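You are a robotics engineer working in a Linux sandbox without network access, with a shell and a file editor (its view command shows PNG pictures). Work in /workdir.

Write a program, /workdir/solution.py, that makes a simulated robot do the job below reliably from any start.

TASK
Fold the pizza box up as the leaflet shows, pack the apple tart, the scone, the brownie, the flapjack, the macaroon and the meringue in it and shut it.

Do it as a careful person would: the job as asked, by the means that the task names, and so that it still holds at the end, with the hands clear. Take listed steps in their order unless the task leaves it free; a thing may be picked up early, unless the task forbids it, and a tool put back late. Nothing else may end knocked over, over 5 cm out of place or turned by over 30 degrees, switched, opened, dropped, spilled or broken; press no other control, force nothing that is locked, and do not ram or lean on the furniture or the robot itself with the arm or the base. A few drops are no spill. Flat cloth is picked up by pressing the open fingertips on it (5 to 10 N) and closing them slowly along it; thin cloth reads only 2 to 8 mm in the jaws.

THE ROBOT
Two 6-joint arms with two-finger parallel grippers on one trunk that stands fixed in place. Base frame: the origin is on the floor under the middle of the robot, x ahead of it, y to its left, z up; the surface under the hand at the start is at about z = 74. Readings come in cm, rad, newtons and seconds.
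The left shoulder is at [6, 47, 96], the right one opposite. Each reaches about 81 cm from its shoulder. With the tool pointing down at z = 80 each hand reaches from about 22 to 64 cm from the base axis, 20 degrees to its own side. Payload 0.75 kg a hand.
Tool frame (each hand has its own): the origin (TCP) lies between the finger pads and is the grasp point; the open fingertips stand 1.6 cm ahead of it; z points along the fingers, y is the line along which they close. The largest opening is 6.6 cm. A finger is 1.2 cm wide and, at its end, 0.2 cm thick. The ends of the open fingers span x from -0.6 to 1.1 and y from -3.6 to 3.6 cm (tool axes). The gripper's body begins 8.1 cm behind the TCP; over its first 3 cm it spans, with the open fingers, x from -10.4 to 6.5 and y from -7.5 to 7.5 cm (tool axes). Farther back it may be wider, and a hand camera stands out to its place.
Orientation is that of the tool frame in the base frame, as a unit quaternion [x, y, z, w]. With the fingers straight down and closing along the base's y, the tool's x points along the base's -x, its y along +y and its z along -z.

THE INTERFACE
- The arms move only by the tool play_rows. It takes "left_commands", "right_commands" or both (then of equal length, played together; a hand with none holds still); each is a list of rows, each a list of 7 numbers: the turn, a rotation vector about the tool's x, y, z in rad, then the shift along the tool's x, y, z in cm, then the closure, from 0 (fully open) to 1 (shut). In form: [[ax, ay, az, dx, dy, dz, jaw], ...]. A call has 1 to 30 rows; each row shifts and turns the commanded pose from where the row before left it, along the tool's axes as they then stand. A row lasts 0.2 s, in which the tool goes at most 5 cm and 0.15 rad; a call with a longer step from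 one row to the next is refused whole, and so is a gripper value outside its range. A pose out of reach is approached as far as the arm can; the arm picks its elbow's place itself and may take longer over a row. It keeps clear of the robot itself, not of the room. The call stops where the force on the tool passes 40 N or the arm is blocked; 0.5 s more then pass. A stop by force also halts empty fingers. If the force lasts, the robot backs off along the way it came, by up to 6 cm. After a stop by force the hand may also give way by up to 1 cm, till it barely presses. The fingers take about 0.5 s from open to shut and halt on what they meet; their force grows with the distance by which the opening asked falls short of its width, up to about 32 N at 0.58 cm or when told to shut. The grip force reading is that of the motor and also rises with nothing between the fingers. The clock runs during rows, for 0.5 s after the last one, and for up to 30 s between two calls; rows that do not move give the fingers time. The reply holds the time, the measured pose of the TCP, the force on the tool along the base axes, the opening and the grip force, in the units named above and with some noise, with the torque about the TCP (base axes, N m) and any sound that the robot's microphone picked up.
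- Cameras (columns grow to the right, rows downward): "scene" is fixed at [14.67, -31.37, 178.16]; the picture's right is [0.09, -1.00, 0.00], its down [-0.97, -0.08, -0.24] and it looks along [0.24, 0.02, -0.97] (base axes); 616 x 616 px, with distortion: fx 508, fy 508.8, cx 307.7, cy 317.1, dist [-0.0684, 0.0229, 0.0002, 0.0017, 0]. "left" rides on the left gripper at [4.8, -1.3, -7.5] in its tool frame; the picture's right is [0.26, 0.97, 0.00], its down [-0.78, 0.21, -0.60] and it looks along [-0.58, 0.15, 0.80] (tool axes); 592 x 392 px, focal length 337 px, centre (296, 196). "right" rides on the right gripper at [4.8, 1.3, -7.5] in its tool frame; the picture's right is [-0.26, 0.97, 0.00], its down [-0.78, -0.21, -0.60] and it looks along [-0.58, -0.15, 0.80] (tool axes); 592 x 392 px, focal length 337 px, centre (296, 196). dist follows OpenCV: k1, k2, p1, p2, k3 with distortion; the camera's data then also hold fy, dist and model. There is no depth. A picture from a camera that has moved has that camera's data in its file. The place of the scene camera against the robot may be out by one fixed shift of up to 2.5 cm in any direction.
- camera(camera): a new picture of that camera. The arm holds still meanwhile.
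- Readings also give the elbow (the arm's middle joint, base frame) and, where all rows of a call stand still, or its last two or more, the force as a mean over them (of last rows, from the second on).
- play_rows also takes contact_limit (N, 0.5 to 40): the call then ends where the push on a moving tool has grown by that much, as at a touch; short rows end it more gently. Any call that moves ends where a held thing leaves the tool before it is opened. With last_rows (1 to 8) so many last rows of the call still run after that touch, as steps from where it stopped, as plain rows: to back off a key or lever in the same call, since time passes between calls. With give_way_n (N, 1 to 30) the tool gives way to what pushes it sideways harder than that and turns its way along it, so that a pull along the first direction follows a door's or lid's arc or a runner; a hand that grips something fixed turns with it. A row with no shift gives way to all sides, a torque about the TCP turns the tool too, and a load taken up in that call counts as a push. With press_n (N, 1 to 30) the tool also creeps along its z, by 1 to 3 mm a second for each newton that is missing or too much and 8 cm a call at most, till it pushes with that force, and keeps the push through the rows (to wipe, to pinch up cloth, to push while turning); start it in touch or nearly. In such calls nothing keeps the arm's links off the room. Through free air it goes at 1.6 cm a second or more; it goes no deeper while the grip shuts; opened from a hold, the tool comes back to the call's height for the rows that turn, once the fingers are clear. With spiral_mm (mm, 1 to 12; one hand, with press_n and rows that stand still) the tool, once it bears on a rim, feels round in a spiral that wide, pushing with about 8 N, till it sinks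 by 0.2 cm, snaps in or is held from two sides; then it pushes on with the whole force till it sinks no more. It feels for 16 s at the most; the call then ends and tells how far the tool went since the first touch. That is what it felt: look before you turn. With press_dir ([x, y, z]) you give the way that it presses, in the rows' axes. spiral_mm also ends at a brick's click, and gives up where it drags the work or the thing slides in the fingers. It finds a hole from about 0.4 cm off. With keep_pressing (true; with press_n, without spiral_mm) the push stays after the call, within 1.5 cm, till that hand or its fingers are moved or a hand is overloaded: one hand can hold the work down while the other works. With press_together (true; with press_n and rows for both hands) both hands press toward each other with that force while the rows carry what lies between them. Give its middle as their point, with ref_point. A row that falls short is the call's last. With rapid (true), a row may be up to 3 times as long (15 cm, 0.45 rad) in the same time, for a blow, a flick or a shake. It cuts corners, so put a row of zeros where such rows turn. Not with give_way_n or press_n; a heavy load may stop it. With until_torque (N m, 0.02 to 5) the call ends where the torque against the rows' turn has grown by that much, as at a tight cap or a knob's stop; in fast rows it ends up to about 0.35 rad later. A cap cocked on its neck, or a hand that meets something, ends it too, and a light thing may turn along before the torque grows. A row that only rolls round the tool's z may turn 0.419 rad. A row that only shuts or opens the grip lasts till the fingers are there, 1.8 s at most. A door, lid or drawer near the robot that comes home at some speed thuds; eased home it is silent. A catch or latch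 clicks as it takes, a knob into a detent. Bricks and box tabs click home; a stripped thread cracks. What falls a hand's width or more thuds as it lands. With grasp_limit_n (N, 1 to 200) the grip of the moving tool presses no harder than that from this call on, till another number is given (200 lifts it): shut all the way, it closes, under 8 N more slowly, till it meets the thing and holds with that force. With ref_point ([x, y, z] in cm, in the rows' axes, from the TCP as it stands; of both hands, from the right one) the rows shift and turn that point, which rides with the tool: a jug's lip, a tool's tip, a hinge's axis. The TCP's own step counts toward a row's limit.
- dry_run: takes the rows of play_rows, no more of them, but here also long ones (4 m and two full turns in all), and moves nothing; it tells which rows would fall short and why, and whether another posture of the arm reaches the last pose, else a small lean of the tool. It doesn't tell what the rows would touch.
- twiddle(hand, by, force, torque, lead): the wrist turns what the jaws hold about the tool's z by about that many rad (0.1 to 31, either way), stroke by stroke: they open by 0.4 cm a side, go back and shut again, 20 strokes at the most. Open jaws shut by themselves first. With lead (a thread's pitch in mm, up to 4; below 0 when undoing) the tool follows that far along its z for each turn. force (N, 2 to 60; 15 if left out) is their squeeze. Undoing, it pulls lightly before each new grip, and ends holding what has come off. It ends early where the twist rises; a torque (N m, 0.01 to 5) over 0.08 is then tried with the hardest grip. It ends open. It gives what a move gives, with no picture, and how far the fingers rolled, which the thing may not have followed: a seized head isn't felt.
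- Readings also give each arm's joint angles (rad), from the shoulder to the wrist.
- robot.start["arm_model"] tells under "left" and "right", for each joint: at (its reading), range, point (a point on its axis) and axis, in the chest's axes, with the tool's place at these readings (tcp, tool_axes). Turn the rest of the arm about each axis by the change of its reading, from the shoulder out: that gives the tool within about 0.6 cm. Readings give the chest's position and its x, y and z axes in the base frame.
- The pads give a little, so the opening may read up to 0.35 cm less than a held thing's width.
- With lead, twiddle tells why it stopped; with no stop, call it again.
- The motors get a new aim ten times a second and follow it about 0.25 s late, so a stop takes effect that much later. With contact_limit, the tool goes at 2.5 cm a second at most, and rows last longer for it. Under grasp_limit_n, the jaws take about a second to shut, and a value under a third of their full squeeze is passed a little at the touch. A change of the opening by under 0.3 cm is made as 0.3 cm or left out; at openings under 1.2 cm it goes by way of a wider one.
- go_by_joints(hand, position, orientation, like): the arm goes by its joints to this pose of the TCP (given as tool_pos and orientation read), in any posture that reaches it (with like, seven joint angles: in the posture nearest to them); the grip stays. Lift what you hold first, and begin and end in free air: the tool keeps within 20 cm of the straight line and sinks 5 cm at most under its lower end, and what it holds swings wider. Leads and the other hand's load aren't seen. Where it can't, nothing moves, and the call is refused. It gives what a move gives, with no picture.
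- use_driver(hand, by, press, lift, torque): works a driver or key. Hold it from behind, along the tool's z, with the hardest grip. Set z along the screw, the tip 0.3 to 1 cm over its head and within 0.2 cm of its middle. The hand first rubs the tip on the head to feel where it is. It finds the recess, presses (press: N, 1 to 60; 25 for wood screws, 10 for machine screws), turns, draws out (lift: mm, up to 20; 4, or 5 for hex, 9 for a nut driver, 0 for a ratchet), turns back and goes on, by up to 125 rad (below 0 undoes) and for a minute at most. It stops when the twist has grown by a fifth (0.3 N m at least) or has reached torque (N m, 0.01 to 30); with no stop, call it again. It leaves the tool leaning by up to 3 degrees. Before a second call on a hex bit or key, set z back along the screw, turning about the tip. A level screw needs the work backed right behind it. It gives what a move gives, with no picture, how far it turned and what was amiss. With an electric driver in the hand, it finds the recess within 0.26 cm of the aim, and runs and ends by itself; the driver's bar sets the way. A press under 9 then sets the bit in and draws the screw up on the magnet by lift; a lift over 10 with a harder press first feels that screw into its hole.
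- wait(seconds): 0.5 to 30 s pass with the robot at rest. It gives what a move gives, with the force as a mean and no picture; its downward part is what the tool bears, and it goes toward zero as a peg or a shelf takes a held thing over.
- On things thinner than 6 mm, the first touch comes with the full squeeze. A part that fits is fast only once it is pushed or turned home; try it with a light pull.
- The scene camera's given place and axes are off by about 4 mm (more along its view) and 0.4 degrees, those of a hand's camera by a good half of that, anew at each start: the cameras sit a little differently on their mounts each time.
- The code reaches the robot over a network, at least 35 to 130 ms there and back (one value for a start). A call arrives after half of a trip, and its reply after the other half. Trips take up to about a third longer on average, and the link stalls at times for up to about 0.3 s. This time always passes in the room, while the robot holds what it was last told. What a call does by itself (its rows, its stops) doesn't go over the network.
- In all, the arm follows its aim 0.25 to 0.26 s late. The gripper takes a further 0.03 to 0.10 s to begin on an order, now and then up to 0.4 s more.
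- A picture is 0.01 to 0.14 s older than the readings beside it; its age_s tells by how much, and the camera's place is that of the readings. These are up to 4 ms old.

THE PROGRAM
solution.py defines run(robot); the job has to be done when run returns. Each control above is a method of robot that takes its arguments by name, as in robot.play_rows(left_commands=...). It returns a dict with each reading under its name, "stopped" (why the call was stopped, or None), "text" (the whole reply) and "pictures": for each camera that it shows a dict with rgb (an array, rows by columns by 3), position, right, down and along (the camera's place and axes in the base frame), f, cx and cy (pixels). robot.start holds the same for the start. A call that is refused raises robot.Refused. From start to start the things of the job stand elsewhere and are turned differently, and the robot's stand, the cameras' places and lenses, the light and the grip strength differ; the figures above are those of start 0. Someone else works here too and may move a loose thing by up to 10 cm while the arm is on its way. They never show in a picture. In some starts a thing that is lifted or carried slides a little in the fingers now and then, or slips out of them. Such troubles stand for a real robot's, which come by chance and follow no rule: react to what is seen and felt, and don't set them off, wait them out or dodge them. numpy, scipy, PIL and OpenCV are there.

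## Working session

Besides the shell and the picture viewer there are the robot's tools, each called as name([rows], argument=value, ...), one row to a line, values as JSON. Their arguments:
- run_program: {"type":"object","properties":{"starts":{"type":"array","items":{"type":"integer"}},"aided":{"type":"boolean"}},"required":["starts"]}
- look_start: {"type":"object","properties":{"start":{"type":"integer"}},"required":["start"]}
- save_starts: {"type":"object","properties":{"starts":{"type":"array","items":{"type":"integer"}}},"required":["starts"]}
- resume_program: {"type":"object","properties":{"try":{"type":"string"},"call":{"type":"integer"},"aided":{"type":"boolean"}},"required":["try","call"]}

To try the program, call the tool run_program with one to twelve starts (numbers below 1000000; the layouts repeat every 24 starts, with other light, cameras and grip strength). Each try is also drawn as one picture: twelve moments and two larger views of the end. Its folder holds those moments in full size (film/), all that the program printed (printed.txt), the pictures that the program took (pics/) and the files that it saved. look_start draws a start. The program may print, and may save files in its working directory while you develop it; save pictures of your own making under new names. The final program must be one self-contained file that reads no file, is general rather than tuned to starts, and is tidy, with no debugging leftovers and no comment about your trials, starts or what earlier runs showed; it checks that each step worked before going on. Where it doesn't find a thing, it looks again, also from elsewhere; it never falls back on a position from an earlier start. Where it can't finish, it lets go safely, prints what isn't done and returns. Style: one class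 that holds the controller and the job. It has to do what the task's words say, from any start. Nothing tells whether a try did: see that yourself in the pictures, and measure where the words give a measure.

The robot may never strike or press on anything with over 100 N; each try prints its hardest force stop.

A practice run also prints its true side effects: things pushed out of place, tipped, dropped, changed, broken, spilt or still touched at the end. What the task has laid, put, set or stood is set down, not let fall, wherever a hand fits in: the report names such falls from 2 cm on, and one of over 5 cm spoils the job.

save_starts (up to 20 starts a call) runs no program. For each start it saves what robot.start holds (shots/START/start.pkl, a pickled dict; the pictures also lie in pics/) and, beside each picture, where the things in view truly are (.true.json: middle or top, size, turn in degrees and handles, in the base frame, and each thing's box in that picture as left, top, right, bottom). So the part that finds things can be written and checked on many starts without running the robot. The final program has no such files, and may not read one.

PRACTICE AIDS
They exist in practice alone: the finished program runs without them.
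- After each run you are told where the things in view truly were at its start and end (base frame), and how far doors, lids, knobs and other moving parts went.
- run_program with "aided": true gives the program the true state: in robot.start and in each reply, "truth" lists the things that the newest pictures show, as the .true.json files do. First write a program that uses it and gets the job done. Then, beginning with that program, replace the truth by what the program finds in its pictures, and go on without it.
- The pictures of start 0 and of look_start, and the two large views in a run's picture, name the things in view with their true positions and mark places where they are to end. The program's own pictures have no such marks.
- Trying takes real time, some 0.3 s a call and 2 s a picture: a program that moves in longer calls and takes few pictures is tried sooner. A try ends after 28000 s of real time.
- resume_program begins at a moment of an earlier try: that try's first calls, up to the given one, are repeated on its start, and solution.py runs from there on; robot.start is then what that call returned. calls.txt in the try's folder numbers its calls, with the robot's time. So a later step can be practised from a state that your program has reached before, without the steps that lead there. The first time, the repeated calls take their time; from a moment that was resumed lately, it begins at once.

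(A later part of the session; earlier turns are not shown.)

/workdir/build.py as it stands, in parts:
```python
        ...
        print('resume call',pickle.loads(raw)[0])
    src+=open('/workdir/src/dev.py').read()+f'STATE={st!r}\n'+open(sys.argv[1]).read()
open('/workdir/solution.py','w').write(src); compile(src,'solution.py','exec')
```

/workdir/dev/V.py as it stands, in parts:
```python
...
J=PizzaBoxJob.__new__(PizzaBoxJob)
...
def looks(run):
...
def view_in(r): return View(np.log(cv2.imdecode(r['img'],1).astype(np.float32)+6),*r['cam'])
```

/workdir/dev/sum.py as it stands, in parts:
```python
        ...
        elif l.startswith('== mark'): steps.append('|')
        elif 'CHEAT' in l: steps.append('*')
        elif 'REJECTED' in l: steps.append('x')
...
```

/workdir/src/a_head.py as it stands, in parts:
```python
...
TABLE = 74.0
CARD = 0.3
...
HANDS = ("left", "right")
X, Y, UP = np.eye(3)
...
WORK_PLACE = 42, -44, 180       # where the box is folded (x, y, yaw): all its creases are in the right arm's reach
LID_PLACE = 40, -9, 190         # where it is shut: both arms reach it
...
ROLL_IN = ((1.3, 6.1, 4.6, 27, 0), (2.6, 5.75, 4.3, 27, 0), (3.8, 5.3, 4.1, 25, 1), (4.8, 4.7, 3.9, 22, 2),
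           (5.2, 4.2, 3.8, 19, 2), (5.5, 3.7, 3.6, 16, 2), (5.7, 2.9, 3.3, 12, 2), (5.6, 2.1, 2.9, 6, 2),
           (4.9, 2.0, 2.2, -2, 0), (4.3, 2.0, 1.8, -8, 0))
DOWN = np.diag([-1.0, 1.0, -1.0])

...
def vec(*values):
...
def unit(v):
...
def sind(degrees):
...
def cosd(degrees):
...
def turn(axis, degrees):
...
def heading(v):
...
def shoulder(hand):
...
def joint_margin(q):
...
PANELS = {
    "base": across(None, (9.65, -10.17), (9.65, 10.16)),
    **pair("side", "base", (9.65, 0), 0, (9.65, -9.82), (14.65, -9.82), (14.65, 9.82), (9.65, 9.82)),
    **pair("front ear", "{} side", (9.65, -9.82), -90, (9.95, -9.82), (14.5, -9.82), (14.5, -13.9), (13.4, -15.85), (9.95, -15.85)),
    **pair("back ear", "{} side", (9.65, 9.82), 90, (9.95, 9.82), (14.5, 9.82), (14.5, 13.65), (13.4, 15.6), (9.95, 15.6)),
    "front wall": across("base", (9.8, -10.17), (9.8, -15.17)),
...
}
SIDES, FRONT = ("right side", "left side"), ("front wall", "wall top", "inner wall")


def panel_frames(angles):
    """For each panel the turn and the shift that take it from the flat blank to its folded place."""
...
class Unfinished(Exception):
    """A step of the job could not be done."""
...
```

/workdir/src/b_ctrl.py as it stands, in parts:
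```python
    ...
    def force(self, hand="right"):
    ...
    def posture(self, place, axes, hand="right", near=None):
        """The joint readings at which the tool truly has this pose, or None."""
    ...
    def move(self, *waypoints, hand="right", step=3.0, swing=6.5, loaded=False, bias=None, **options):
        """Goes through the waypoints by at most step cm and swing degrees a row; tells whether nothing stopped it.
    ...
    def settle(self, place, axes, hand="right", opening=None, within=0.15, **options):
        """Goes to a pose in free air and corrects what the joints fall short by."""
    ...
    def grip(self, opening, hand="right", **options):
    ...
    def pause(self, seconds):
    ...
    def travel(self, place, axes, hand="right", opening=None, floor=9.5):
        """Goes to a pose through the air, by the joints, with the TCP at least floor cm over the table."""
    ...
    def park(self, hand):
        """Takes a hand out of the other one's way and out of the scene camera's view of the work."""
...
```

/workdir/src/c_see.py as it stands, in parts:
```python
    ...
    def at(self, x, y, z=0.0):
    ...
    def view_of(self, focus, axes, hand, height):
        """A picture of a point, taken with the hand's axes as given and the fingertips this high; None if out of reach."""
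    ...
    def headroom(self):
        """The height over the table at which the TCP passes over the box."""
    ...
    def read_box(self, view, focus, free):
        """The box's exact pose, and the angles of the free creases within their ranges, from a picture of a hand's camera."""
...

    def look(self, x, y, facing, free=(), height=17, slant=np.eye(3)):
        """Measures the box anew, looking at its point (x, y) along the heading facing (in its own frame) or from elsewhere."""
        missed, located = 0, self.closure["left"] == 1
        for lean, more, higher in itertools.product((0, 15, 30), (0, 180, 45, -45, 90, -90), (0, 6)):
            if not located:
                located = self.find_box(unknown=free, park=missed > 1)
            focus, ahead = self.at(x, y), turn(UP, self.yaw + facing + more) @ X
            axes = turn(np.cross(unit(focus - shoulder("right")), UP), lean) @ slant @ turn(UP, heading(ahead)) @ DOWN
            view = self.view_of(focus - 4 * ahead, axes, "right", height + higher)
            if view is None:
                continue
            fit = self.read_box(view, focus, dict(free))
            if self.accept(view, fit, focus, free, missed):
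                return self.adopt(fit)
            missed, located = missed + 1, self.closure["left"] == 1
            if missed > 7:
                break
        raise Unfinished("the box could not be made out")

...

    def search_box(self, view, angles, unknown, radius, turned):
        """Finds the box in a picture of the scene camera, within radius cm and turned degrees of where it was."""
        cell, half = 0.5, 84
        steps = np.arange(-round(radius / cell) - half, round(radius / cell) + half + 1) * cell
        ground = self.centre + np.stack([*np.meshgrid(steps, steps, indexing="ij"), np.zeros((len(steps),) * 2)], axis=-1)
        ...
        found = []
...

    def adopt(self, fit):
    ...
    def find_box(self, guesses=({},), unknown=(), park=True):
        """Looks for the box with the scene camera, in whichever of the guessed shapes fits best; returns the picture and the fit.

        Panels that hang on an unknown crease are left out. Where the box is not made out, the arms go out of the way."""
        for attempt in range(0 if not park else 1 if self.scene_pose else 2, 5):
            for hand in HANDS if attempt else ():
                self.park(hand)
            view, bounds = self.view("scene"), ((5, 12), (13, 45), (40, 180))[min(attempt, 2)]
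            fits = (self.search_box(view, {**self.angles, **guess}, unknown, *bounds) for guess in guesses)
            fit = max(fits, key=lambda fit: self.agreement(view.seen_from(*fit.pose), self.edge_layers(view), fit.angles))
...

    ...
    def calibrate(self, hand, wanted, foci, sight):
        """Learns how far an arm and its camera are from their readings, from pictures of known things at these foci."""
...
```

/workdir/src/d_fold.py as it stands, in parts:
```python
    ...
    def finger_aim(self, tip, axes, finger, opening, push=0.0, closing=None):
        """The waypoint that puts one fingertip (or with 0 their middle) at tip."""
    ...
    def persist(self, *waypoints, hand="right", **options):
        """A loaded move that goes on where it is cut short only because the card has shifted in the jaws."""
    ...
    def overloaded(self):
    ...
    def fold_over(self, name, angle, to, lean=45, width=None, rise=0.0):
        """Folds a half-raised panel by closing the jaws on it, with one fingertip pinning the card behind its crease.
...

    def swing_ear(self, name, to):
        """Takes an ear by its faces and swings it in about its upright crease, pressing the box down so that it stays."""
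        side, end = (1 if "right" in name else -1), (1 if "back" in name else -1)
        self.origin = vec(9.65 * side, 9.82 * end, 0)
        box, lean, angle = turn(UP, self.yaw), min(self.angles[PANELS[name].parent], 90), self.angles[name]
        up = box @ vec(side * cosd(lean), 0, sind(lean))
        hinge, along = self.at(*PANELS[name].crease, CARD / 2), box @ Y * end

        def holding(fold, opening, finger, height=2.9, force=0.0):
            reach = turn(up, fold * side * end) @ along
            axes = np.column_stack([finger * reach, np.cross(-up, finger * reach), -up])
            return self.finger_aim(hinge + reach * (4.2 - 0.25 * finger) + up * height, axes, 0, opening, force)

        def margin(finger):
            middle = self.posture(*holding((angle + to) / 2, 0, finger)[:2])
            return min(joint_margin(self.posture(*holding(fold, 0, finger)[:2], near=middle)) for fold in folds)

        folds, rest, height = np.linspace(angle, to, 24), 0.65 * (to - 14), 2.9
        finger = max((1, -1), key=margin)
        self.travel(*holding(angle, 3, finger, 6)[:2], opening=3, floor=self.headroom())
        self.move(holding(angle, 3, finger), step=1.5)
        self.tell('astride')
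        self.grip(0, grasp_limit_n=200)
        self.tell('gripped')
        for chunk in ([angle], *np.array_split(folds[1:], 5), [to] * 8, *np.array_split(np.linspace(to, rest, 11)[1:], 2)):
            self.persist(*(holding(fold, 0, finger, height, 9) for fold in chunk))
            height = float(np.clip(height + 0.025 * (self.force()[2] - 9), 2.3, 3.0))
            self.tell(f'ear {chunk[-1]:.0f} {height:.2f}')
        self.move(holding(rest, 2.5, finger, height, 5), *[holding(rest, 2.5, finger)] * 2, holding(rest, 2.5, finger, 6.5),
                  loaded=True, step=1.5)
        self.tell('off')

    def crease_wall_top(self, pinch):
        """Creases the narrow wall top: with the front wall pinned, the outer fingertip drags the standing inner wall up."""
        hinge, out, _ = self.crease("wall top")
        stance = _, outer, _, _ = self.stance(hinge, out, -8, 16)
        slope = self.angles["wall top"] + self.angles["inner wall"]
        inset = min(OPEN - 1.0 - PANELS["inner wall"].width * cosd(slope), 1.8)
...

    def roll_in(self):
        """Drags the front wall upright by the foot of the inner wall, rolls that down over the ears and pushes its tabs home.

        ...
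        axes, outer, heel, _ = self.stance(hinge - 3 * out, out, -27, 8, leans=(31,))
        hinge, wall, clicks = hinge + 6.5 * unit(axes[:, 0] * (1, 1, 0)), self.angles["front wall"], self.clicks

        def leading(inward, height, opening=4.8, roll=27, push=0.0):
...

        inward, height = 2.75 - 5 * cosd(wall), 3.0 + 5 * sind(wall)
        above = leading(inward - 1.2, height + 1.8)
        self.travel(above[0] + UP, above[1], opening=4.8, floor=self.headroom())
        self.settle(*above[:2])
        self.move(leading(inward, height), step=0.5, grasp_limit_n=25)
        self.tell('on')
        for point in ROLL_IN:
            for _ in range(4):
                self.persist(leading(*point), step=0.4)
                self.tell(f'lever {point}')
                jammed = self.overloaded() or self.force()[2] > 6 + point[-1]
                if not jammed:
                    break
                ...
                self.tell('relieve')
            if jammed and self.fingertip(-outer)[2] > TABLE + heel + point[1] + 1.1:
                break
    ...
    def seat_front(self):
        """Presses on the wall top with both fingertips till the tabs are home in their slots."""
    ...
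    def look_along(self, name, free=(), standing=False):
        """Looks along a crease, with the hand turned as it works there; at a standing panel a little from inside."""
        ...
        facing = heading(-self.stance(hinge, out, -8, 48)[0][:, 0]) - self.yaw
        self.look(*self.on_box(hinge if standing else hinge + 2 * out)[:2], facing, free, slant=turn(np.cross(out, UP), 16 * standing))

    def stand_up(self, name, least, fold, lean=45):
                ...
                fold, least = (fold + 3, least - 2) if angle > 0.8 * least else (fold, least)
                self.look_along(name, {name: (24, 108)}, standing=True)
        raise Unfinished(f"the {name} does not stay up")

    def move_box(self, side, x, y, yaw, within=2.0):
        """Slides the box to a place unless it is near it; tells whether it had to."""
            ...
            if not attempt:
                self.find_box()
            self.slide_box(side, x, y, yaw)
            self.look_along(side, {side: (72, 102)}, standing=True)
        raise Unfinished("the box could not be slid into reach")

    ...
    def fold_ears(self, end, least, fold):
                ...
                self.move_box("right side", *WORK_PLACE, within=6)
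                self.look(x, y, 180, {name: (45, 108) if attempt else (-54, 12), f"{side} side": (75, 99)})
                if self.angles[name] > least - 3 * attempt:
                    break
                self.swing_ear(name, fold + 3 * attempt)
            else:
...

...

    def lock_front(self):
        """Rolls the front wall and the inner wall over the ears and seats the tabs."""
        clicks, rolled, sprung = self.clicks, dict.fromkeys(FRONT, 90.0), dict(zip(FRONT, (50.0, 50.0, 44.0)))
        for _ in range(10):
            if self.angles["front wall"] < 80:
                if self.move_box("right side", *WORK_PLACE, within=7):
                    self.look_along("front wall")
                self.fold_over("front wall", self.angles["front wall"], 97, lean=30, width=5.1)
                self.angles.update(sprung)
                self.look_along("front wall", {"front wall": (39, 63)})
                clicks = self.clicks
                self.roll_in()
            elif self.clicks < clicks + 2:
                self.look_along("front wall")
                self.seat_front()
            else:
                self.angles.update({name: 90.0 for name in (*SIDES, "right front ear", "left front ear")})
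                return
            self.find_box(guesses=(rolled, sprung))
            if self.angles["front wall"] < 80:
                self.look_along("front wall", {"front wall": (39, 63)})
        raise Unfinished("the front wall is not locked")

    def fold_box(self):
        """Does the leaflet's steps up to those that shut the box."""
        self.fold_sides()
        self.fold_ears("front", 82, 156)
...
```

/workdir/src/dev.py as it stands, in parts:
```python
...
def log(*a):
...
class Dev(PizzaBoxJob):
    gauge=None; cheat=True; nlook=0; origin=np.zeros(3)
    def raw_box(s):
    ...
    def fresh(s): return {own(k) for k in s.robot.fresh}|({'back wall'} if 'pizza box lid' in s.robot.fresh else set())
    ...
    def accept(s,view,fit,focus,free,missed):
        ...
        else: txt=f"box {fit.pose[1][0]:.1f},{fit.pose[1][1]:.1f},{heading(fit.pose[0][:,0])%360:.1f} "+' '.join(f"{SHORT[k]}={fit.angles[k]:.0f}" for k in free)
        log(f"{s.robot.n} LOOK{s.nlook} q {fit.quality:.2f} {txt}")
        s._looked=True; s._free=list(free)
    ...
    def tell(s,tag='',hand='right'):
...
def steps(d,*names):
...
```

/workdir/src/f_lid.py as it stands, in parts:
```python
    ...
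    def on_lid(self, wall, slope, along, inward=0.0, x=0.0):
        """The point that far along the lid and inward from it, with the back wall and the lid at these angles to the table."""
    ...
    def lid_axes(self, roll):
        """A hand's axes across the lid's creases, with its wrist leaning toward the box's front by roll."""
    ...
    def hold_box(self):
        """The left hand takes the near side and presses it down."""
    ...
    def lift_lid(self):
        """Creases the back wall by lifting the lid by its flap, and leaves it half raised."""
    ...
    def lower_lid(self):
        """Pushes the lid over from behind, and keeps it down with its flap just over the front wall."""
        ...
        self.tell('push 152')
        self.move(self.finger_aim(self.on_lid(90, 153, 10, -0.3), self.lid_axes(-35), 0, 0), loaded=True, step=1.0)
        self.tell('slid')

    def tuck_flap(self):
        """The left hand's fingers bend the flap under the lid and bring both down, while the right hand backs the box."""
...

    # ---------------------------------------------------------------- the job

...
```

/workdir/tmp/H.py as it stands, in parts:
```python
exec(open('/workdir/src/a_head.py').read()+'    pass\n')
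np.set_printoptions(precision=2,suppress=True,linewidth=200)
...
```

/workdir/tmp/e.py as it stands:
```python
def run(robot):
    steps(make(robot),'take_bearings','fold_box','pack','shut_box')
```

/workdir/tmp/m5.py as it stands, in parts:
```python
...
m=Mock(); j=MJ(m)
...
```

```bash
cd /workdir; cp -r src src_093; python3 - <<'E'
import re
def sub(path, old, new):
    s=open(path).read(); assert s.count(old)==1,(path,old,s.count(old)); open(path,'w').write(s.replace(old,new))
d='src/d_fold.py'; c='src/c_see.py'; f='src/f_lid.py'; a='src/a_head.py'
s=open(d).read()
i,j=s.index('    def swing_ear'),s.index('    def crease_wall_top')
s=s[:i]+'''    def swing_ear(self, name, to):
        """Takes an ear by its faces and swings it in about its upright crease, pressing the box down so that it stays.

        Where its lower edge could catch, on the back wall's edge or in a tab's slot, its end is raised instead."""
        side, end = (1 if "right" in name else -1), (1 if "back" in name else -1)
        self.origin = vec(9.65 * side, 9.82 * end, 0)
        box, lean, angle = turn(UP, self.yaw), min(self.angles[PANELS[name].parent], 90), self.angles[name]
        up = box @ vec(side * cosd(lean), 0, sind(lean))
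        hinge, along = self.at(*PANELS[name].crease, CARD / 2), box @ Y * end

        def holding(fold, opening, finger, height=2.9, force=0.0, raised=0.0):
            reach = turn(up, fold * side * end) @ along
            axes = turn(np.cross(reach, up), raised) @ np.column_stack([finger * reach, np.cross(-up, finger * reach), -up])
            return self.finger_aim(hinge + axes @ vec(4.2 * finger - 0.25, 0, -height), axes, 0, opening, force)

        def margin(finger):
            middle = self.posture(*holding((angle + to) / 2, 0, finger)[:2])
            return min(joint_margin(self.posture(*holding(fold, 0, finger)[:2], near=middle)) for fold in folds)

        def pressed(fold):
            return float(np.interp(fold if end > 0 else abs(fold - 92), (15, 34), (0, 1)))

        folds, rest, sunk = np.linspace(angle, to, 24), 0.65 * (to - 21), 0.0
        finger = max((1, -1), key=margin)
        self.travel(*holding(angle, 3, finger, 6)[:2], opening=3, floor=self.headroom())
        self.move(holding(angle, 3, finger), step=1.5)
        self.tell('astride')
        self.grip(0, grasp_limit_n=200)
        self.tell('gripped')
        for chunk in ([angle], *np.array_split(folds[1:], 5), [to] * 8, *np.array_split(np.linspace(to, rest, 11)[1:], 2)):
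            self.persist(*(holding(fold, 0, finger, 2.9 - sunk * part, 9 * part, 3 * (1 - part)) for fold in chunk for part in [pressed(fold)]))
            sunk = float(np.clip(sunk + 0.025 * (9 - self.force()[2]) * (pressed(chunk[-1]) == 1), -0.1, 0.6))
            self.tell(f'ear {chunk[-1]:.0f} {sunk:.2f}')
        self.move(*[holding(rest, 2.5, finger)] * 3, holding(rest, 2.5, finger, 6.5), loaded=True, step=1.5)
        self.tell('off')

'''+s[j:]
open(d,'w').write(s)
sub(d,'''        hinge, wall, clicks = hinge + 6.5 * unit(axes[:, 0] * (1, 1, 0)), self.angles["front wall"], self.clicks
''','''        hinge, clicks = hinge + 6.5 * unit(axes[:, 0] * (1, 1, 0)), self.clicks
''')
sub(d,'''        inward, height = 2.75 - 5 * cosd(wall), 3.0 + 5 * sind(wall)
        above = leading(inward - 1.2, height + 1.8)
''','''        folded, shift = panel_frames(self.angles)["inner wall"]
        _, inward, height = folded @ vec(0, -19.1, 0) + shift - vec(*PANELS["front wall"].crease, 0)
        above, lower = leading(inward - 1.2, height + 2.0), float(np.clip(6.6 - height, 0, 0.5))
''')
sub(d,'''        self.move(leading(inward, height), step=0.5, grasp_limit_n=25)
        self.tell('on')
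        for point in ROLL_IN:
            for _ in range(4):
                self.persist(leading(*point), step=0.4)
                self.tell(f'lever {point}')
                jammed = self.overloaded() or self.force()[2] > 6 + point[-1]
''','''        self.move(leading(inward, height - 0.2), step=0.5, grasp_limit_n=25)
        self.tell('on')
        for inward, height, opening, roll, push in ROLL_IN:
            for _ in range(4):
                self.persist(leading(inward, height - lower * np.interp(height, (4.7, 6), (0, 1)), opening, roll, push), step=0.4)
                self.tell(f'lever {inward} {height}')
                jammed = self.overloaded() or self.force()[2] > 6 + push
''')
sub(d,"TABLE + heel + point[1] + 1.1","TABLE + heel + height + 1.1")
sub(d,"slant=turn(np.cross(out, UP), 16 * standing)","slant=turn(np.cross(out, UP), 24 * standing)")
sub(d,"{name: (24, 108)}","{name: (24, 99)}")
sub(d,'''            self.look_along(side, {side: (72, 102)}, standing=True)
''','''            self.find_box()
''')
sub(d,'''                if self.angles[name] > least - 3 * attempt:
                    break
''','''                self.angles[f"{side} side"] = min(self.angles[f"{side} side"], 91)
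                if self.angles[name] > least - 3 * attempt:
                    break
''')
s=open(d).read()
i,j=s.index('    def lock_front'),s.index('    def fold_box')
s=s[:i]+'''    def lock_front(self):
        """Rolls the front wall and the inner wall over the ears and seats the tabs."""
        rolled, sprung = dict.fromkeys(FRONT, 90.0), dict(zip(FRONT, (50.0, 50.0, 44.0)))
        clicks, seated = self.clicks, False
        for _ in range(11):
            if self.angles["front wall"] < 80:
                if self.move_box("right side", *WORK_PLACE, within=7):
                    self.look_along("front wall")
                self.fold_over("front wall", self.angles["front wall"], 97, lean=30, width=5.1)
                self.angles.update(sprung)
                self.look_along("front wall", {"front wall": (42, 57), "inner wall": (32, 56)})
                clicks, seated = self.clicks, False
                self.roll_in()
            elif self.clicks < clicks + 2 or not seated:
                self.look_along("front wall")
                self.seat_front()
                seated = True
            else:
                self.angles.update({name: 90.0 for name in (*SIDES, "right front ear", "left front ear")})
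                return
            self.find_box(guesses=(rolled, sprung))
            if self.angles["front wall"] < 80:
                self.look_along("front wall", {"front wall": (39, 63)})
        raise Unfinished("the front wall is not locked")

'''+s[j:]
open(d,'w').write(s)
sub(a,'''SIDES, FRONT = ("right side", "left side"), ("front wall", "wall top", "inner wall")
''','''SIDES, FRONT = ("right side", "left side"), ("front wall", "wall top", "inner wall")
EARS = [name for name in PANELS if name.endswith("ear")]
''')
sub(c,'''        for attempt in range(0 if not park else 1 if self.scene_pose else 2, 5):
            for hand in HANDS if attempt else ():
                self.park(hand)
            view, bounds = self.view("scene"), ((5, 12), (13, 45), (40, 180))[min(attempt, 2)]
''','''        unknown = [*unknown, *(ear for ear in EARS if self.angles[PANELS[ear].parent] > 5)]
        for attempt in range(0 if not park else 1 if self.scene_pose else 2, 5):
            for hand in HANDS if attempt else ():
                self.park(hand)
            view, bounds = self.view("scene"), ((5, 12), (13, 45), (40, 75 if self.scene_pose else 180))[min(attempt, 2)]
''')
s=open(c).read()
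i,j=s.index('    def look(self'),s.index('    def search_box')
s=s[:i]+'''    def look(self, x, y, facing, free=(), height=17, slant=np.eye(3), steady=False):
        """Measures the box anew, looking at its point (x, y) along the heading facing (in its own frame) or from elsewhere.

        A steady box has just been found or is held: the scene camera is not asked, and fewer edges will do."""
        missed, located = 0, steady
        for lean, more, higher in itertools.product((0, 15, 30), (0, 180, 45, -45, 90, -90), (0, 6)):
            if not located:
                located = self.find_box(unknown=free, park=missed > 1)
            focus, ahead = self.at(x, y), turn(UP, self.yaw + facing + more) @ X
            axes = turn(np.cross(unit(focus - shoulder("right")), UP), lean) @ slant @ turn(UP, heading(ahead)) @ DOWN
            view = self.view_of(focus - 4 * ahead, axes, "right", height + higher)
            if view is None:
                continue
            fit = self.read_box(view, focus, dict(free))
            if self.accept(view, fit, focus, free, missed + 4 * steady):
                return self.adopt(fit)
            missed, located = missed + 1, steady
            if missed > 7:
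                break
        raise Unfinished("the box could not be made out")

    def accept(self, view, fit, focus, free, missed):
        return fit.quality > 0.5 - 0.04 * missed

'''+s[j:]
open(c,'w').write(s)
s=open(f).read()
i,j=s.index('    def tuck_flap'),s.index('    # ---------------------------------------------------------------- the job')
s=s[:i]+'''    def over_lid(self, y, height, push=0.0):
        """The waypoint that puts the right hand's shut fingertips over the box's middle line, leaning back."""
        return self.finger_aim(self.at(0, y, height), self.lid_axes(-35), 0, 0, push)

    def tuck_flap(self):
        """The left hand's fingers bend the flap under the lid and bring both down, while the right hand backs the box.

        The right hand then takes over the lid."""
        def astride(slope, ahead, clear=0.0):
            axes = self.lid_axes(slope - 141)
            return self.finger_aim(self.on_lid(90, slope, 16.7 + ahead, 1.07) - clear * axes[:, 2], axes, 0, 3.9)

        self.travel(*astride(152, 11, 1)[:2], "left", opening=3.9, floor=17)
        self.settle(*astride(152, 4.6, 2.5)[:2], "left")
        self.move(astride(152, 2.6, 1), astride(158, 2.4), hand="left", step=1.0)
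        self.tell('block', 'left')
        self.move(self.over_lid(13.2, 8.2), self.over_lid(11.7, 4), step=2)
        self.settle(*self.over_lid(10.45, 4)[:2])
        self.tell('backstop')
        for slope, ahead in ((158, 1.2), (159, 0.5), (160, 0), (164, 0), (167, 0), (170, 0), (173, 0)):
            self.move(astride(slope, ahead), hand="left", loaded=True, step=0.6)
            self.tell(f'tuck {slope}', 'left')
        self.move(self.over_lid(12, 5), self.over_lid(11, 9), self.over_lid(-0.5, 9.5), step=2)
        self.tell('over')
        self.move(self.over_lid(-0.5, 6.0), loaded=True, step=0.6)
        self.tell('holding')
        self.move(astride(173, 0.2, 2), astride(173, 0.5, 6), hand="left", loaded=True, step=0.6)
        self.tell('withdrawn', 'left')
        self.park("left")

    def press_lid(self):
        self.move(self.over_lid(-0.5, 5.3), self.over_lid(-0.5, 4.9, 8), loaded=True, step=0.5)
        self.pause(2)
        self.tell('pressed')
        self.move(self.over_lid(-0.5, 7), self.over_lid(8, 24), loaded=True, step=1.5)
        self.tell('off')

    def shut_box(self):
        """Folds the back wall up and the lid down, with the wings and the flap inside."""
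        self.move_box("right side", *LID_PLACE, within=1.5)
        self.look(0, 8, 180)
        self.park("right")
        self.calibrate("left", 5, ((0, 0), (8, -6), (0, -8), (8, 6), (-6, -6)), self.sight_box)
        self.park("left")
        for attempt in range(8):
            slope = self.angles["back wall"] + self.angles["lid"]
            if slope > max(180 - 2 * attempt, 170):
                return
            if slope < 100 and self.closure["left"] < 1:
                self.hold_box()
            if slope < 20:
                self.lift_lid()
                self.look(0, 22, 180, {"back wall": (3, 54), "flap": (45, 96)}, height=24, steady=True)
                continue
            if slope < 165:
                self.lower_lid()
                self.tuck_flap()
            else:
                self.travel(*self.over_lid(-0.5, 9)[:2], opening=0, floor=16)
            self.press_lid()
            self.find_box(guesses=[{"back wall": wall, "lid": lid, "flap": 85.0} for wall, lid in LID_SHAPES])
            self.look(0, -3, 180, {"lid": (self.angles["lid"] - 21, self.angles["lid"] + 9)}, height=26, steady=True)
        raise Unfinished("the lid does not stay shut")

'''+s[j:]
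open(f,'w').write(s)
sub(a,'''DOWN = np.diag''','''LID_SHAPES = ((88, 94), (82, 70), (74, 60), (66, 52))     # the back wall and the lid: shut, or sprung more or less far
DOWN = np.diag''')
sub(f,"self.move(self.finger_aim(self.on_lid(90, 153, 10, -0.3), self.lid_axes(-35), 0, 0), loaded=True, step=1.0)","self.move(self.over_lid(1.4, 10), loaded=True, step=1.0)")
E
cat > tmp/v3.py <<'E'
exec(open('/workdir/dev/V.py').read())
from multiprocessing import Pool
def one(r):
    v=view_in(r); J.centre=r['before'][0]; J.yaw=r['before'][1]; J.angles=dict(r['before'][2])
    free={k:((-54,102) if 'ear' in k else x) for k,x in r['free'].items()}
    f=J.read_box(v,r['focus'],free); k=[k for k in free if 'ear' in k][0]
    return r['id'][9:],k,round(f.angles[k]),round(r['fit'][1][k]),round(r['angles'][k]),round(f.quality,2)
cv2.setNumThreads(1)
R=[r for r in looks('093') if 'fit' in r and any('ear' in k for k in r.get('free',()))]
with Pool(2) as p: res=p.map(one,R)
print(len(res)); [print(x) for x in res if abs(x[2]-x[4])>5 or abs(x[3]-x[4])>5]
E
time python3 tmp/v3.py; cat tmp/m5.py | head -40
```

```text
94
('62#77', 'left back ear', -20, 90, -20, np.float64(0.84))
('70#63', 'right back ear', 89, 81, 91, np.float64(0.87))
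exec(open('/workdir/dev/mock.py').read())
m=Mock(); j=MJ(m)
t=time.time(); v,f=j.find_box(); print(j.centre,j.yaw,f.quality,len(f.points),time.time()-t)
j.scene_pose={'place':v.place,'axes':v.axes}
t=time.time(); v,f=j.find_box(unknown={'right side':(0,72)},park=False); print(j.centre,j.yaw,f.quality,len(f.points),time.time()-t)
t=time.time(); v,f=j.find_box(guesses=({},dict.fromkeys(FRONT,90.))); print(j.centre,j.yaw,f.quality,len(f.points),j.angles['front wall'],time.time()-t)
j.accept=lambda *a:True; j.adopt=lambda f:None; j.find_box=lambda **k:True
j.centre=vec(42,-44,TABLE); j.yaw=180
for name in ('right side','left side','right wing','left wing','flap','front wall'):
  for st in (False,True):
    j.look_along(name,{name:(24,30)},standing=st); c=j.camera_pose(j.joints(),'right',j.errors['right'])['place']
    h,o,_=j.crease(name); print(name,st,'camera out/up',round((c-h)@o,1),round((c-h)[2],1),np.round(j.joints(),2))
j.angles.update({'right side':90,'left side':90}); m.held['right']=0.2
j.slide_box('right side',40,-9,190); j.centre=vec(42,-44,TABLE); j.yaw=180
j.angles.update({'front wall':40,'wall top':48,'inner wall':42}); j.fold_over('front wall',40,97,lean=30,width=5.1); j.angles['front wall']=50; j.roll_in()
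print(min(w[0] for w in m.worst))
real	0m53.812s
user	1m31.035s
sys	0m0.766s
```

```bash
cd /workdir; sed -i 's/{name: (45, 108) if attempt else (-54, 12), f"{side} side": (75, 99)}/{name: (-54, 102), f"{side} side": (78, 96)}/' src/d_fold.py; cat >> tmp/m5.py <<'E'
j.centre=vec(42,-44,TABLE); j.yaw=180; m.worst.clear()
for e in EARS:
    j.angles[e]=-40; j.swing_ear(e,158); print(e,min(w[0] for w in m.worst)); m.worst.clear()
j.centre=vec(40,-9,TABLE); j.yaw=190; j.angles.update({'back wall':32,'flap':70}); j.park('right'); j.hold_box(); j.lower_lid(); j.tuck_flap(); j.press_lid(); print('lid',min(w[0] for w in m.worst))
E
python3 tmp/m5.py; sed -i 's/gauge=None; cheat=True/gauge=None; cheat=False/' src/dev.py; python3 - <<'E'
s=open('/workdir/src/dev.py').read()
s=s.replace("""        log(f"{s.robot.n} LOOK{s.nlook} q {fit.quality:.2f} {txt}")""","""        if s.robot.truth and ok and (s._bad or any(k in s.fresh() and abs(fit.angles[k]-A[k]-(A['wall top']-fit.angles['wall top'] if k=='inner wall' else 0))>7 for k in free)): txt+=' WRONG'
        log(f"{s.robot.n} LOOK{s.nlook} q {fit.quality:.2f} {txt} {'' if ok else 'MISSED'}")""")
open('/workdir/src/dev.py','w').write(s)
s=open('/workdir/dev/sum.py').read()
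s=s.replace("elif 'CHEAT' in l:","elif 'MISSED' in l: steps.append('m')\n        elif 'WRONG' in l:")
open('/workdir/dev/sum.py','w').write(s)
E
python3 build.py tmp/e.py
```

```text
[ 38.9  -37.58  74.  ] 161.898081240933 0.7146892655367232 253 0.7117774486541748
[ 39.18 -37.67  74.  ] 161.9907740227747 0.6545454545454545 180 0.1492605209350586
[ 39.1  -37.66  74.  ] 162.05294517780374 0.6508379888268156 233 0.0 0.3758256435394287
right side False camera out/up 5.0 26.2 [-0.32 -0.29  2.34 -0.    1.08 -1.89]
right side True camera out/up -8.6 25.5 [-0.2   0.31  1.68 -0.08  1.57 -1.75]
left side False camera out/up -0.8 26.0 [-0.17  0.43  1.42  0.01  1.29 -1.74]
left side True camera out/up -15.0 25.3 [-0.32 -0.12  2.22  0.22  0.64 -2.05]
right wing False camera out/up 4.7 25.6 [-0.97  0.28  1.67 -0.01  1.21 -2.54]
right wing True camera out/up -8.3 25.9 [-0.7   0.72  0.98 -0.27  1.77 -2.27]
left wing False camera out/up 4.6 26.8 [-0.25  0.53  1.22  0.    1.37  1.32]
left wing True camera out/up -8.3 25.9 [-0.38  0.03  2.06  0.24  0.67  1.02]
flap False camera out/up -0.6 25.6 [-0.9   0.26  1.7  -0.01  1.2  -0.9 ]
flap True camera out/up -14.9 25.1 [-0.49 -0.16  2.27 -0.49  0.87 -0.2 ]
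front wall False camera out/up 5.0 25.9 [ 0.58 -0.06  2.12  0.01  1.1   0.58]
front wall True camera out/up -8.4 26.1 [-0.07 -0.24  2.35  0.48  1.09 -0.31]
0.4338571937829292
right front ear 0.7348122998488729
left front ear 0.46150419395648123
right back ear 0.6488685038080448
left back ear 0.5388900066140893
lid 0.46016998088757677
```

run_program(starts=[72,73,74,75,76,77,78,79,80,81,82,83], aided=true)

```text
start 72: the program ran to its end; ended at 2145 s after 1337 calls; force stops 0; side effects: none; picture: runs/094_start72/film.png
truly, at the start (base frame, cm): pizza box middle [38.3, -37.9, 74.1], turned 162.0 degrees; apple tart middle [32.2, 6.2, 74.9], turned -103.0 degrees; pizza box inside top [38.2, -38.0, 74.3], turned 162.0 degrees; scone middle [34.4, -3.5, 75.2], turned -33.0 degrees; brownie middle [43.6, 3.1, 75.0], turned -72.0 degrees; flapjack middle [35.6, -11.9, 74.9], turned 0.0 degrees; macaroon middle [44.0, -8.9, 75.2], turned -82.0 degrees; meringue middle [54.5, -7.8, 75.2], turned -95.0 degrees; pizza box back wall middle [34.3, -49.9, 74.1], turned to -0.0 degrees (shut 90.0, open 0.0); pizza box left side middle [49.8, -41.7, 74.1], turned to 0.0 degrees (shut 90.0, open 0.0); pizza box left back ear middle [45.8, -53.7, 74.1], turned to 0.0 degrees (shut 90.0, open 0.0); pizza box right side middle [26.7, -34.1, 74.1], turned to 0.0 degrees (shut 90.0, open 0.0); pizza box front wall middle [42.3, -25.9, 74.1], turned to -0.0 degrees (shut 90.0, open 0.0); pizza box left front ear middle [53.8, -29.6, 74.1], turned to -0.0 degrees (shut 90.0, open 0.0); pizza box lid middle [30.5, -61.5, 74.1], turned to 0.0 degrees (shut 90.0, open 0.0); pizza box wall top middle [43.2, -23.2, 74.1], turned to -0.0 degrees (shut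 90.0, open 0.0)
truly, at the end (base frame, cm): pizza box middle [41.1, -6.0, 74.1], turned -170.0 degrees; apple tart middle [35.1, -3.4, 75.2], turned -109.0 degrees; pizza box inside top [41.2, -6.2, 74.3], turned -170.0 degrees; scone middle [42.0, -10.3, 75.5], turned -84.0 degrees; brownie middle [45.7, -1.7, 75.3], turned -80.0 degrees; flapjack middle [36.2, -11.3, 75.2], turned 11.0 degrees; macaroon middle [47.2, -9.5, 75.5], turned -118.0 degrees; meringue middle [40.8, -2.6, 75.5], turned -132.0 degrees; pizza box wall top middle [39.5, 3.7, 79.2], turned to 85.8 degrees (shut 90.0, open 0.0); pizza box front wall middle [39.4, 4.0, 76.7], turned to 89.4 degrees (shut 90.0, open 0.0); pizza box inner wall middle [39.6, 3.3, 76.7], turned to 93.4 degrees (shut 90.0, open 0.0)
truly, parts that move: pizza box back wall turns from 90 (shut) to 0 (open) degrees: -0 at the start, -0.9 to 90.5 on the way, 87.6 at the end; pizza box left side turns from 90 (shut) to 0 (open) degrees: 0 at the start, 0 to 160.8 on the way, 90.5 at the end; pizza box left back ear turns from 90 (shut) to 0 (open) degrees: 0 at the start, -77.5 to 151.6 on the way, 89.5 at the end; pizza box right side turns from 90 (shut) to 0 (open) degrees: 0 at the start, 0 to 159 on the way, 89.6 at the end; pizza box front wall turns from 90 (shut) to 0 (open) degrees: -0 at the start, -0.3 to 91.4 on the way, 89.4 at the end; pizza box left front ear turns from 90 (shut) to 0 (open) degrees: -0 at the start, -77.6 to 151 on the way, 84.3 at the end; pizza box lid turns from 90 (shut) to 0 (open) degrees: 0 at the start, -0.8 to 94.4 on the way, 94.3 at the end; pizza box wall top turns from 90 (shut) to 0 (open) degrees: -0 at the start, -0 to 86.3 on the way, 85.8 at the end
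the lid does not stay shut

start 73: the program ran to its end; ended at 1590 s after 1108 calls; force stops 1, the hardest at 47 N; side effects: none; picture: runs/094_start73/film.png
truly, at the start (base frame, cm): pizza box middle [43.0, -41.0, 74.1], turned -166.0 degrees; apple tart middle [27.2, -6.0, 74.9], turned -94.0 degrees; pizza box inside top [43.0, -41.1, 74.3], turned -166.0 degrees; scone middle [35.5, -3.0, 75.2], turned -19.0 degrees; brownie middle [44.8, -1.6, 75.0], turned -88.0 degrees; flapjack middle [51.9, -14.7, 74.9], turned 0.0 degrees; macaroon middle [45.9, 5.5, 75.2], turned -93.0 degrees; meringue middle [41.0, -12.7, 75.2], turned -76.0 degrees; pizza box front wall middle [39.9, -28.7, 74.1], turned to -0.0 degrees (shut 90.0, open 0.0); pizza box left side middle [54.8, -38.1, 74.1], turned to 0.0 degrees (shut 90.0, open 0.0); pizza box wall top middle [39.3, -25.9, 74.1], turned to -0.0 degrees (shut 90.0, open 0.0); pizza box left front ear middle [51.7, -25.7, 74.1], turned to -0.0 degrees (shut 90.0, open 0.0); pizza box right side middle [31.2, -43.9, 74.1], turned to 0.0 degrees (shut 90.0, open 0.0); pizza box back wall middle [46.0, -53.3, 74.1], turned to -0.0 degrees (shut 90.0, open 0.0); pizza box inner wall middle [38.6, -23.2, 74.1], turned to 0.0 degrees (shut 90.0, open 0.0); pizza box right front ear middle [28.1, -31.5, 74.1], turned to -0.0 degrees (shut 90.0, open 0.0)
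truly, at the end (base frame, cm): pizza box middle [43.6, -51.4, 74.2], turned -179.0 degrees; apple tart middle [27.2, -6.0, 74.9], turned -94.0 degrees; pizza box inside top [43.6, -51.6, 74.3], turned -179.0 degrees; scone middle [35.5, -3.0, 75.2], turned -19.0 degrees; brownie middle [44.8, -1.6, 75.0], turned -88.0 degrees; flapjack middle [51.9, -14.7, 74.9], turned 0.0 degrees; macaroon middle [45.9, 5.5, 75.2], turned -93.0 degrees; meringue middle [41.0, -12.7, 75.2], turned -76.0 degrees; pizza box right lid wing middle [32.9, -76.8, 74.2], turned to 0.1 degrees (shut 90.0, open 0.0); pizza box right back ear middle [32.4, -63.5, 76.7], turned to -41.2 degrees (shut 90.0, open 0.0); pizza box lid middle [44.0, -76.2, 74.1], turned to -0.0 degrees (shut 90.0, open 0.0); pizza box lid flap middle [44.3, -87.9, 74.2], turned to 0.0 degrees (shut 90.0, open 0.0); pizza box back wall middle [43.8, -64.1, 74.1], turned to -0.0 degrees (shut 90.0, open 0.0); pizza box right side middle [34.0, -51.6, 76.7], turned to 91.9 degrees (shut 90.0, open 0.0); pizza box left lid wing middle [55.2, -76.3, 74.2], turned to 0.0 degrees (shut 90.0, open 0.0); pizza box left back ear middle [54.9, -63.3, 76.7], turned to -33.9 degrees (shut 90.0, open 0.0)
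truly, parts that move: pizza box front wall turns from 90 (shut) to 0 (open) degrees: -0 at the start, -0.1 to 91.1 on the way, 52.9 at the end; pizza box left side turns from 90 (shut) to 0 (open) degrees: 0 at the start, 0 to 161 on the way, 91.4 at the end; pizza box wall top turns from 90 (shut) to 0 (open) degrees: -0 at the start, -0 to 106.4 on the way, 62.2 at the end; pizza box left front ear turns from 90 (shut) to 0 (open) degrees: -0 at the start, -72.4 to 153.8 on the way, 88.5 at the end; pizza box right side turns from 90 (shut) to 0 (open) degrees: 0 at the start, 0 to 160.6 on the way, 91.9 at the end; pizza box back wall turns from 90 (shut) to 0 (open) degrees: -0 at the start, -0.1 to 0.2 on the way, -0 at the end; pizza box inner wall turns from 90 (shut) to 0 (open) degrees: 0 at the start, -0.1 to 90.8 on the way, 53.8 at the end; pizza box right front ear turns from 90 (shut) to 0 (open) degrees: -0 at the start, -77.3 to 152.9 on the way, 88.6 at the end
the front wall is not locked

start 74: the program ran to its end; ended at 2372 s after 1371 calls; force stops 0; side effects: none; picture: runs/094_start74/film.png
truly, at the start (base frame, cm): pizza box middle [44.9, -35.6, 74.1], turned -172.0 degrees; apple tart middle [40.2, 7.0, 74.9], turned -128.0 degrees; pizza box inside top [45.0, -35.8, 74.3], turned -172.0 degrees; scone middle [36.0, -5.4, 75.2], turned -38.0 degrees; brownie middle [48.9, 3.2, 75.0], turned -70.0 degrees; flapjack middle [48.5, -2.8, 74.9], turned -5.0 degrees; macaroon middle [58.7, 5.1, 75.2], turned -115.0 degrees; meringue middle [60.7, -10.4, 75.2], turned -72.0 degrees; pizza box right front ear middle [31.1, -24.7, 74.1], turned to -0.0 degrees (shut 90.0, open 0.0); pizza box front wall middle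 [43.1, -23.1, 74.1], turned to -0.0 degrees (shut 90.0, open 0.0); pizza box wall top middle [42.7, -20.2, 74.1], turned to -0.0 degrees (shut 90.0, open 0.0); pizza box inner wall middle [42.3, -17.5, 74.1], turned to 0.0 degrees (shut 90.0, open 0.0); pizza box right side middle [32.9, -37.4, 74.1], turned to 0.0 degrees (shut 90.0, open 0.0); pizza box left front ear middle [55.1, -21.2, 74.1], turned to -0.0 degrees (shut 90.0, open 0.0); pizza box left side middle [57.0, -33.8, 74.1], turned to 0.0 degrees (shut 90.0, open 0.0); pizza box right back ear middle [34.8, -49.9, 74.1], turned to 0.0 degrees (shut 90.0, open 0.0)
truly, at the end (base frame, cm): pizza box middle [38.9, -2.5, 74.1], turned -172.0 degrees; apple tart middle [45.5, -6.3, 75.2], turned 177.0 degrees; pizza box inside top [39.0, -2.6, 74.3], turned -172.0 degrees; scone middle [34.3, -7.9, 75.5], turned -91.0 degrees; brownie middle [38.2, 0.6, 75.3], turned -81.0 degrees; flapjack middle [40.4, -6.7, 75.2], turned -83.0 degrees; macaroon middle [44.2, 1.2, 75.5], turned 178.0 degrees; meringue middle [32.6, -0.3, 75.5], turned -97.0 degrees; pizza box wall top middle [37.6, 7.3, 79.2], turned to 89.3 degrees (shut 90.0, open 0.0); pizza box front wall middle [37.5, 7.6, 76.7], turned to 89.4 degrees (shut 90.0, open 0.0); pizza box inner wall middle [37.6, 6.9, 76.7], turned to 89.8 degrees (shut 90.0, open 0.0); pizza box lid middle [39.0, -3.2, 78.8], turned to 94.3 degrees (shut 90.0, open 0.0)
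truly, parts that move: pizza box right front ear turns from 90 (shut) to 0 (open) degrees: -0 at the start, -78.5 to 155.1 on the way, 89.6 at the end; pizza box front wall turns from 90 (shut) to 0 (open) degrees: -0 at the start, -0.1 to 91.8 on the way, 89.4 at the end; pizza box wall top turns from 90 (shut) to 0 (open) degrees: -0 at the start, -0 to 92.1 on the way, 89.3 at the end; pizza box inner wall turns from 90 (shut) to 0 (open) degrees: 0 at the start, -0.1 to 110.4 on the way, 89.8 at the end; pizza box right side turns from 90 (shut) to 0 (open) degrees: 0 at the start, 0 to 161 on the way, 90 at the end; pizza box left front ear turns from 90 (shut) to 0 (open) degrees: -0 at the start, -75.3 to 152 on the way, 85.6 at the end; pizza box left side turns from 90 (shut) to 0 (open) degrees: 0 at the start, 0 to 161.6 on the way, 91.1 at the end; pizza box right back ear turns from 90 (shut) to 0 (open) degrees: 0 at the start, -78.5 to 153.3 on the way, 89.5 at the end
the lid does not stay shut

start 75: the program ran to its end; ended at 2021 s after 1198 calls; force stops 4, the hardest at 48 N; side effects: none; picture: runs/094_start75/film.png
truly, at the start (base frame, cm): pizza box middle [42.2, -29.1, 74.1], turned -175.0 degrees; apple tart middle [36.9, 5.0, 74.9], turned -109.0 degrees; pizza box inside top [42.2, -29.3, 74.3], turned -175.0 degrees; scone middle [35.0, -3.2, 75.2], turned -51.0 degrees; brownie middle [45.0, 5.3, 75.0], turned -71.0 degrees; flapjack middle [44.2, -4.5, 74.9], turned -4.0 degrees; macaroon middle [51.4, 5.2, 75.2], turned -88.0 degrees; meringue middle [53.5, -7.0, 75.2], turned -75.0 degrees; pizza box right side middle [30.1, -30.2, 74.1], turned to 0.0 degrees (shut 90.0, open 0.0); pizza box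 back wall middle [43.3, -41.7, 74.1], turned to -0.0 degrees (shut 90.0, open 0.0); pizza box front wall middle [41.0, -16.5, 74.1], turned to -0.0 degrees (shut 90.0, open 0.0); pizza box right back ear middle [31.2, -42.8, 74.1], turned to 0.0 degrees (shut 90.0, open 0.0); pizza box left side middle [54.3, -28.0, 74.1], turned to 0.0 degrees (shut 90.0, open 0.0); pizza box right front ear middle [28.9, -17.5, 74.1], turned to -0.0 degrees (shut 90.0, open 0.0); pizza box wall top middle [40.7, -13.7, 74.1], turned to -0.0 degrees (shut 90.0, open 0.0); pizza box inner wall middle [40.5, -10.9, 74.1], turned to 0.0 degrees (shut 90.0, open 0.0)
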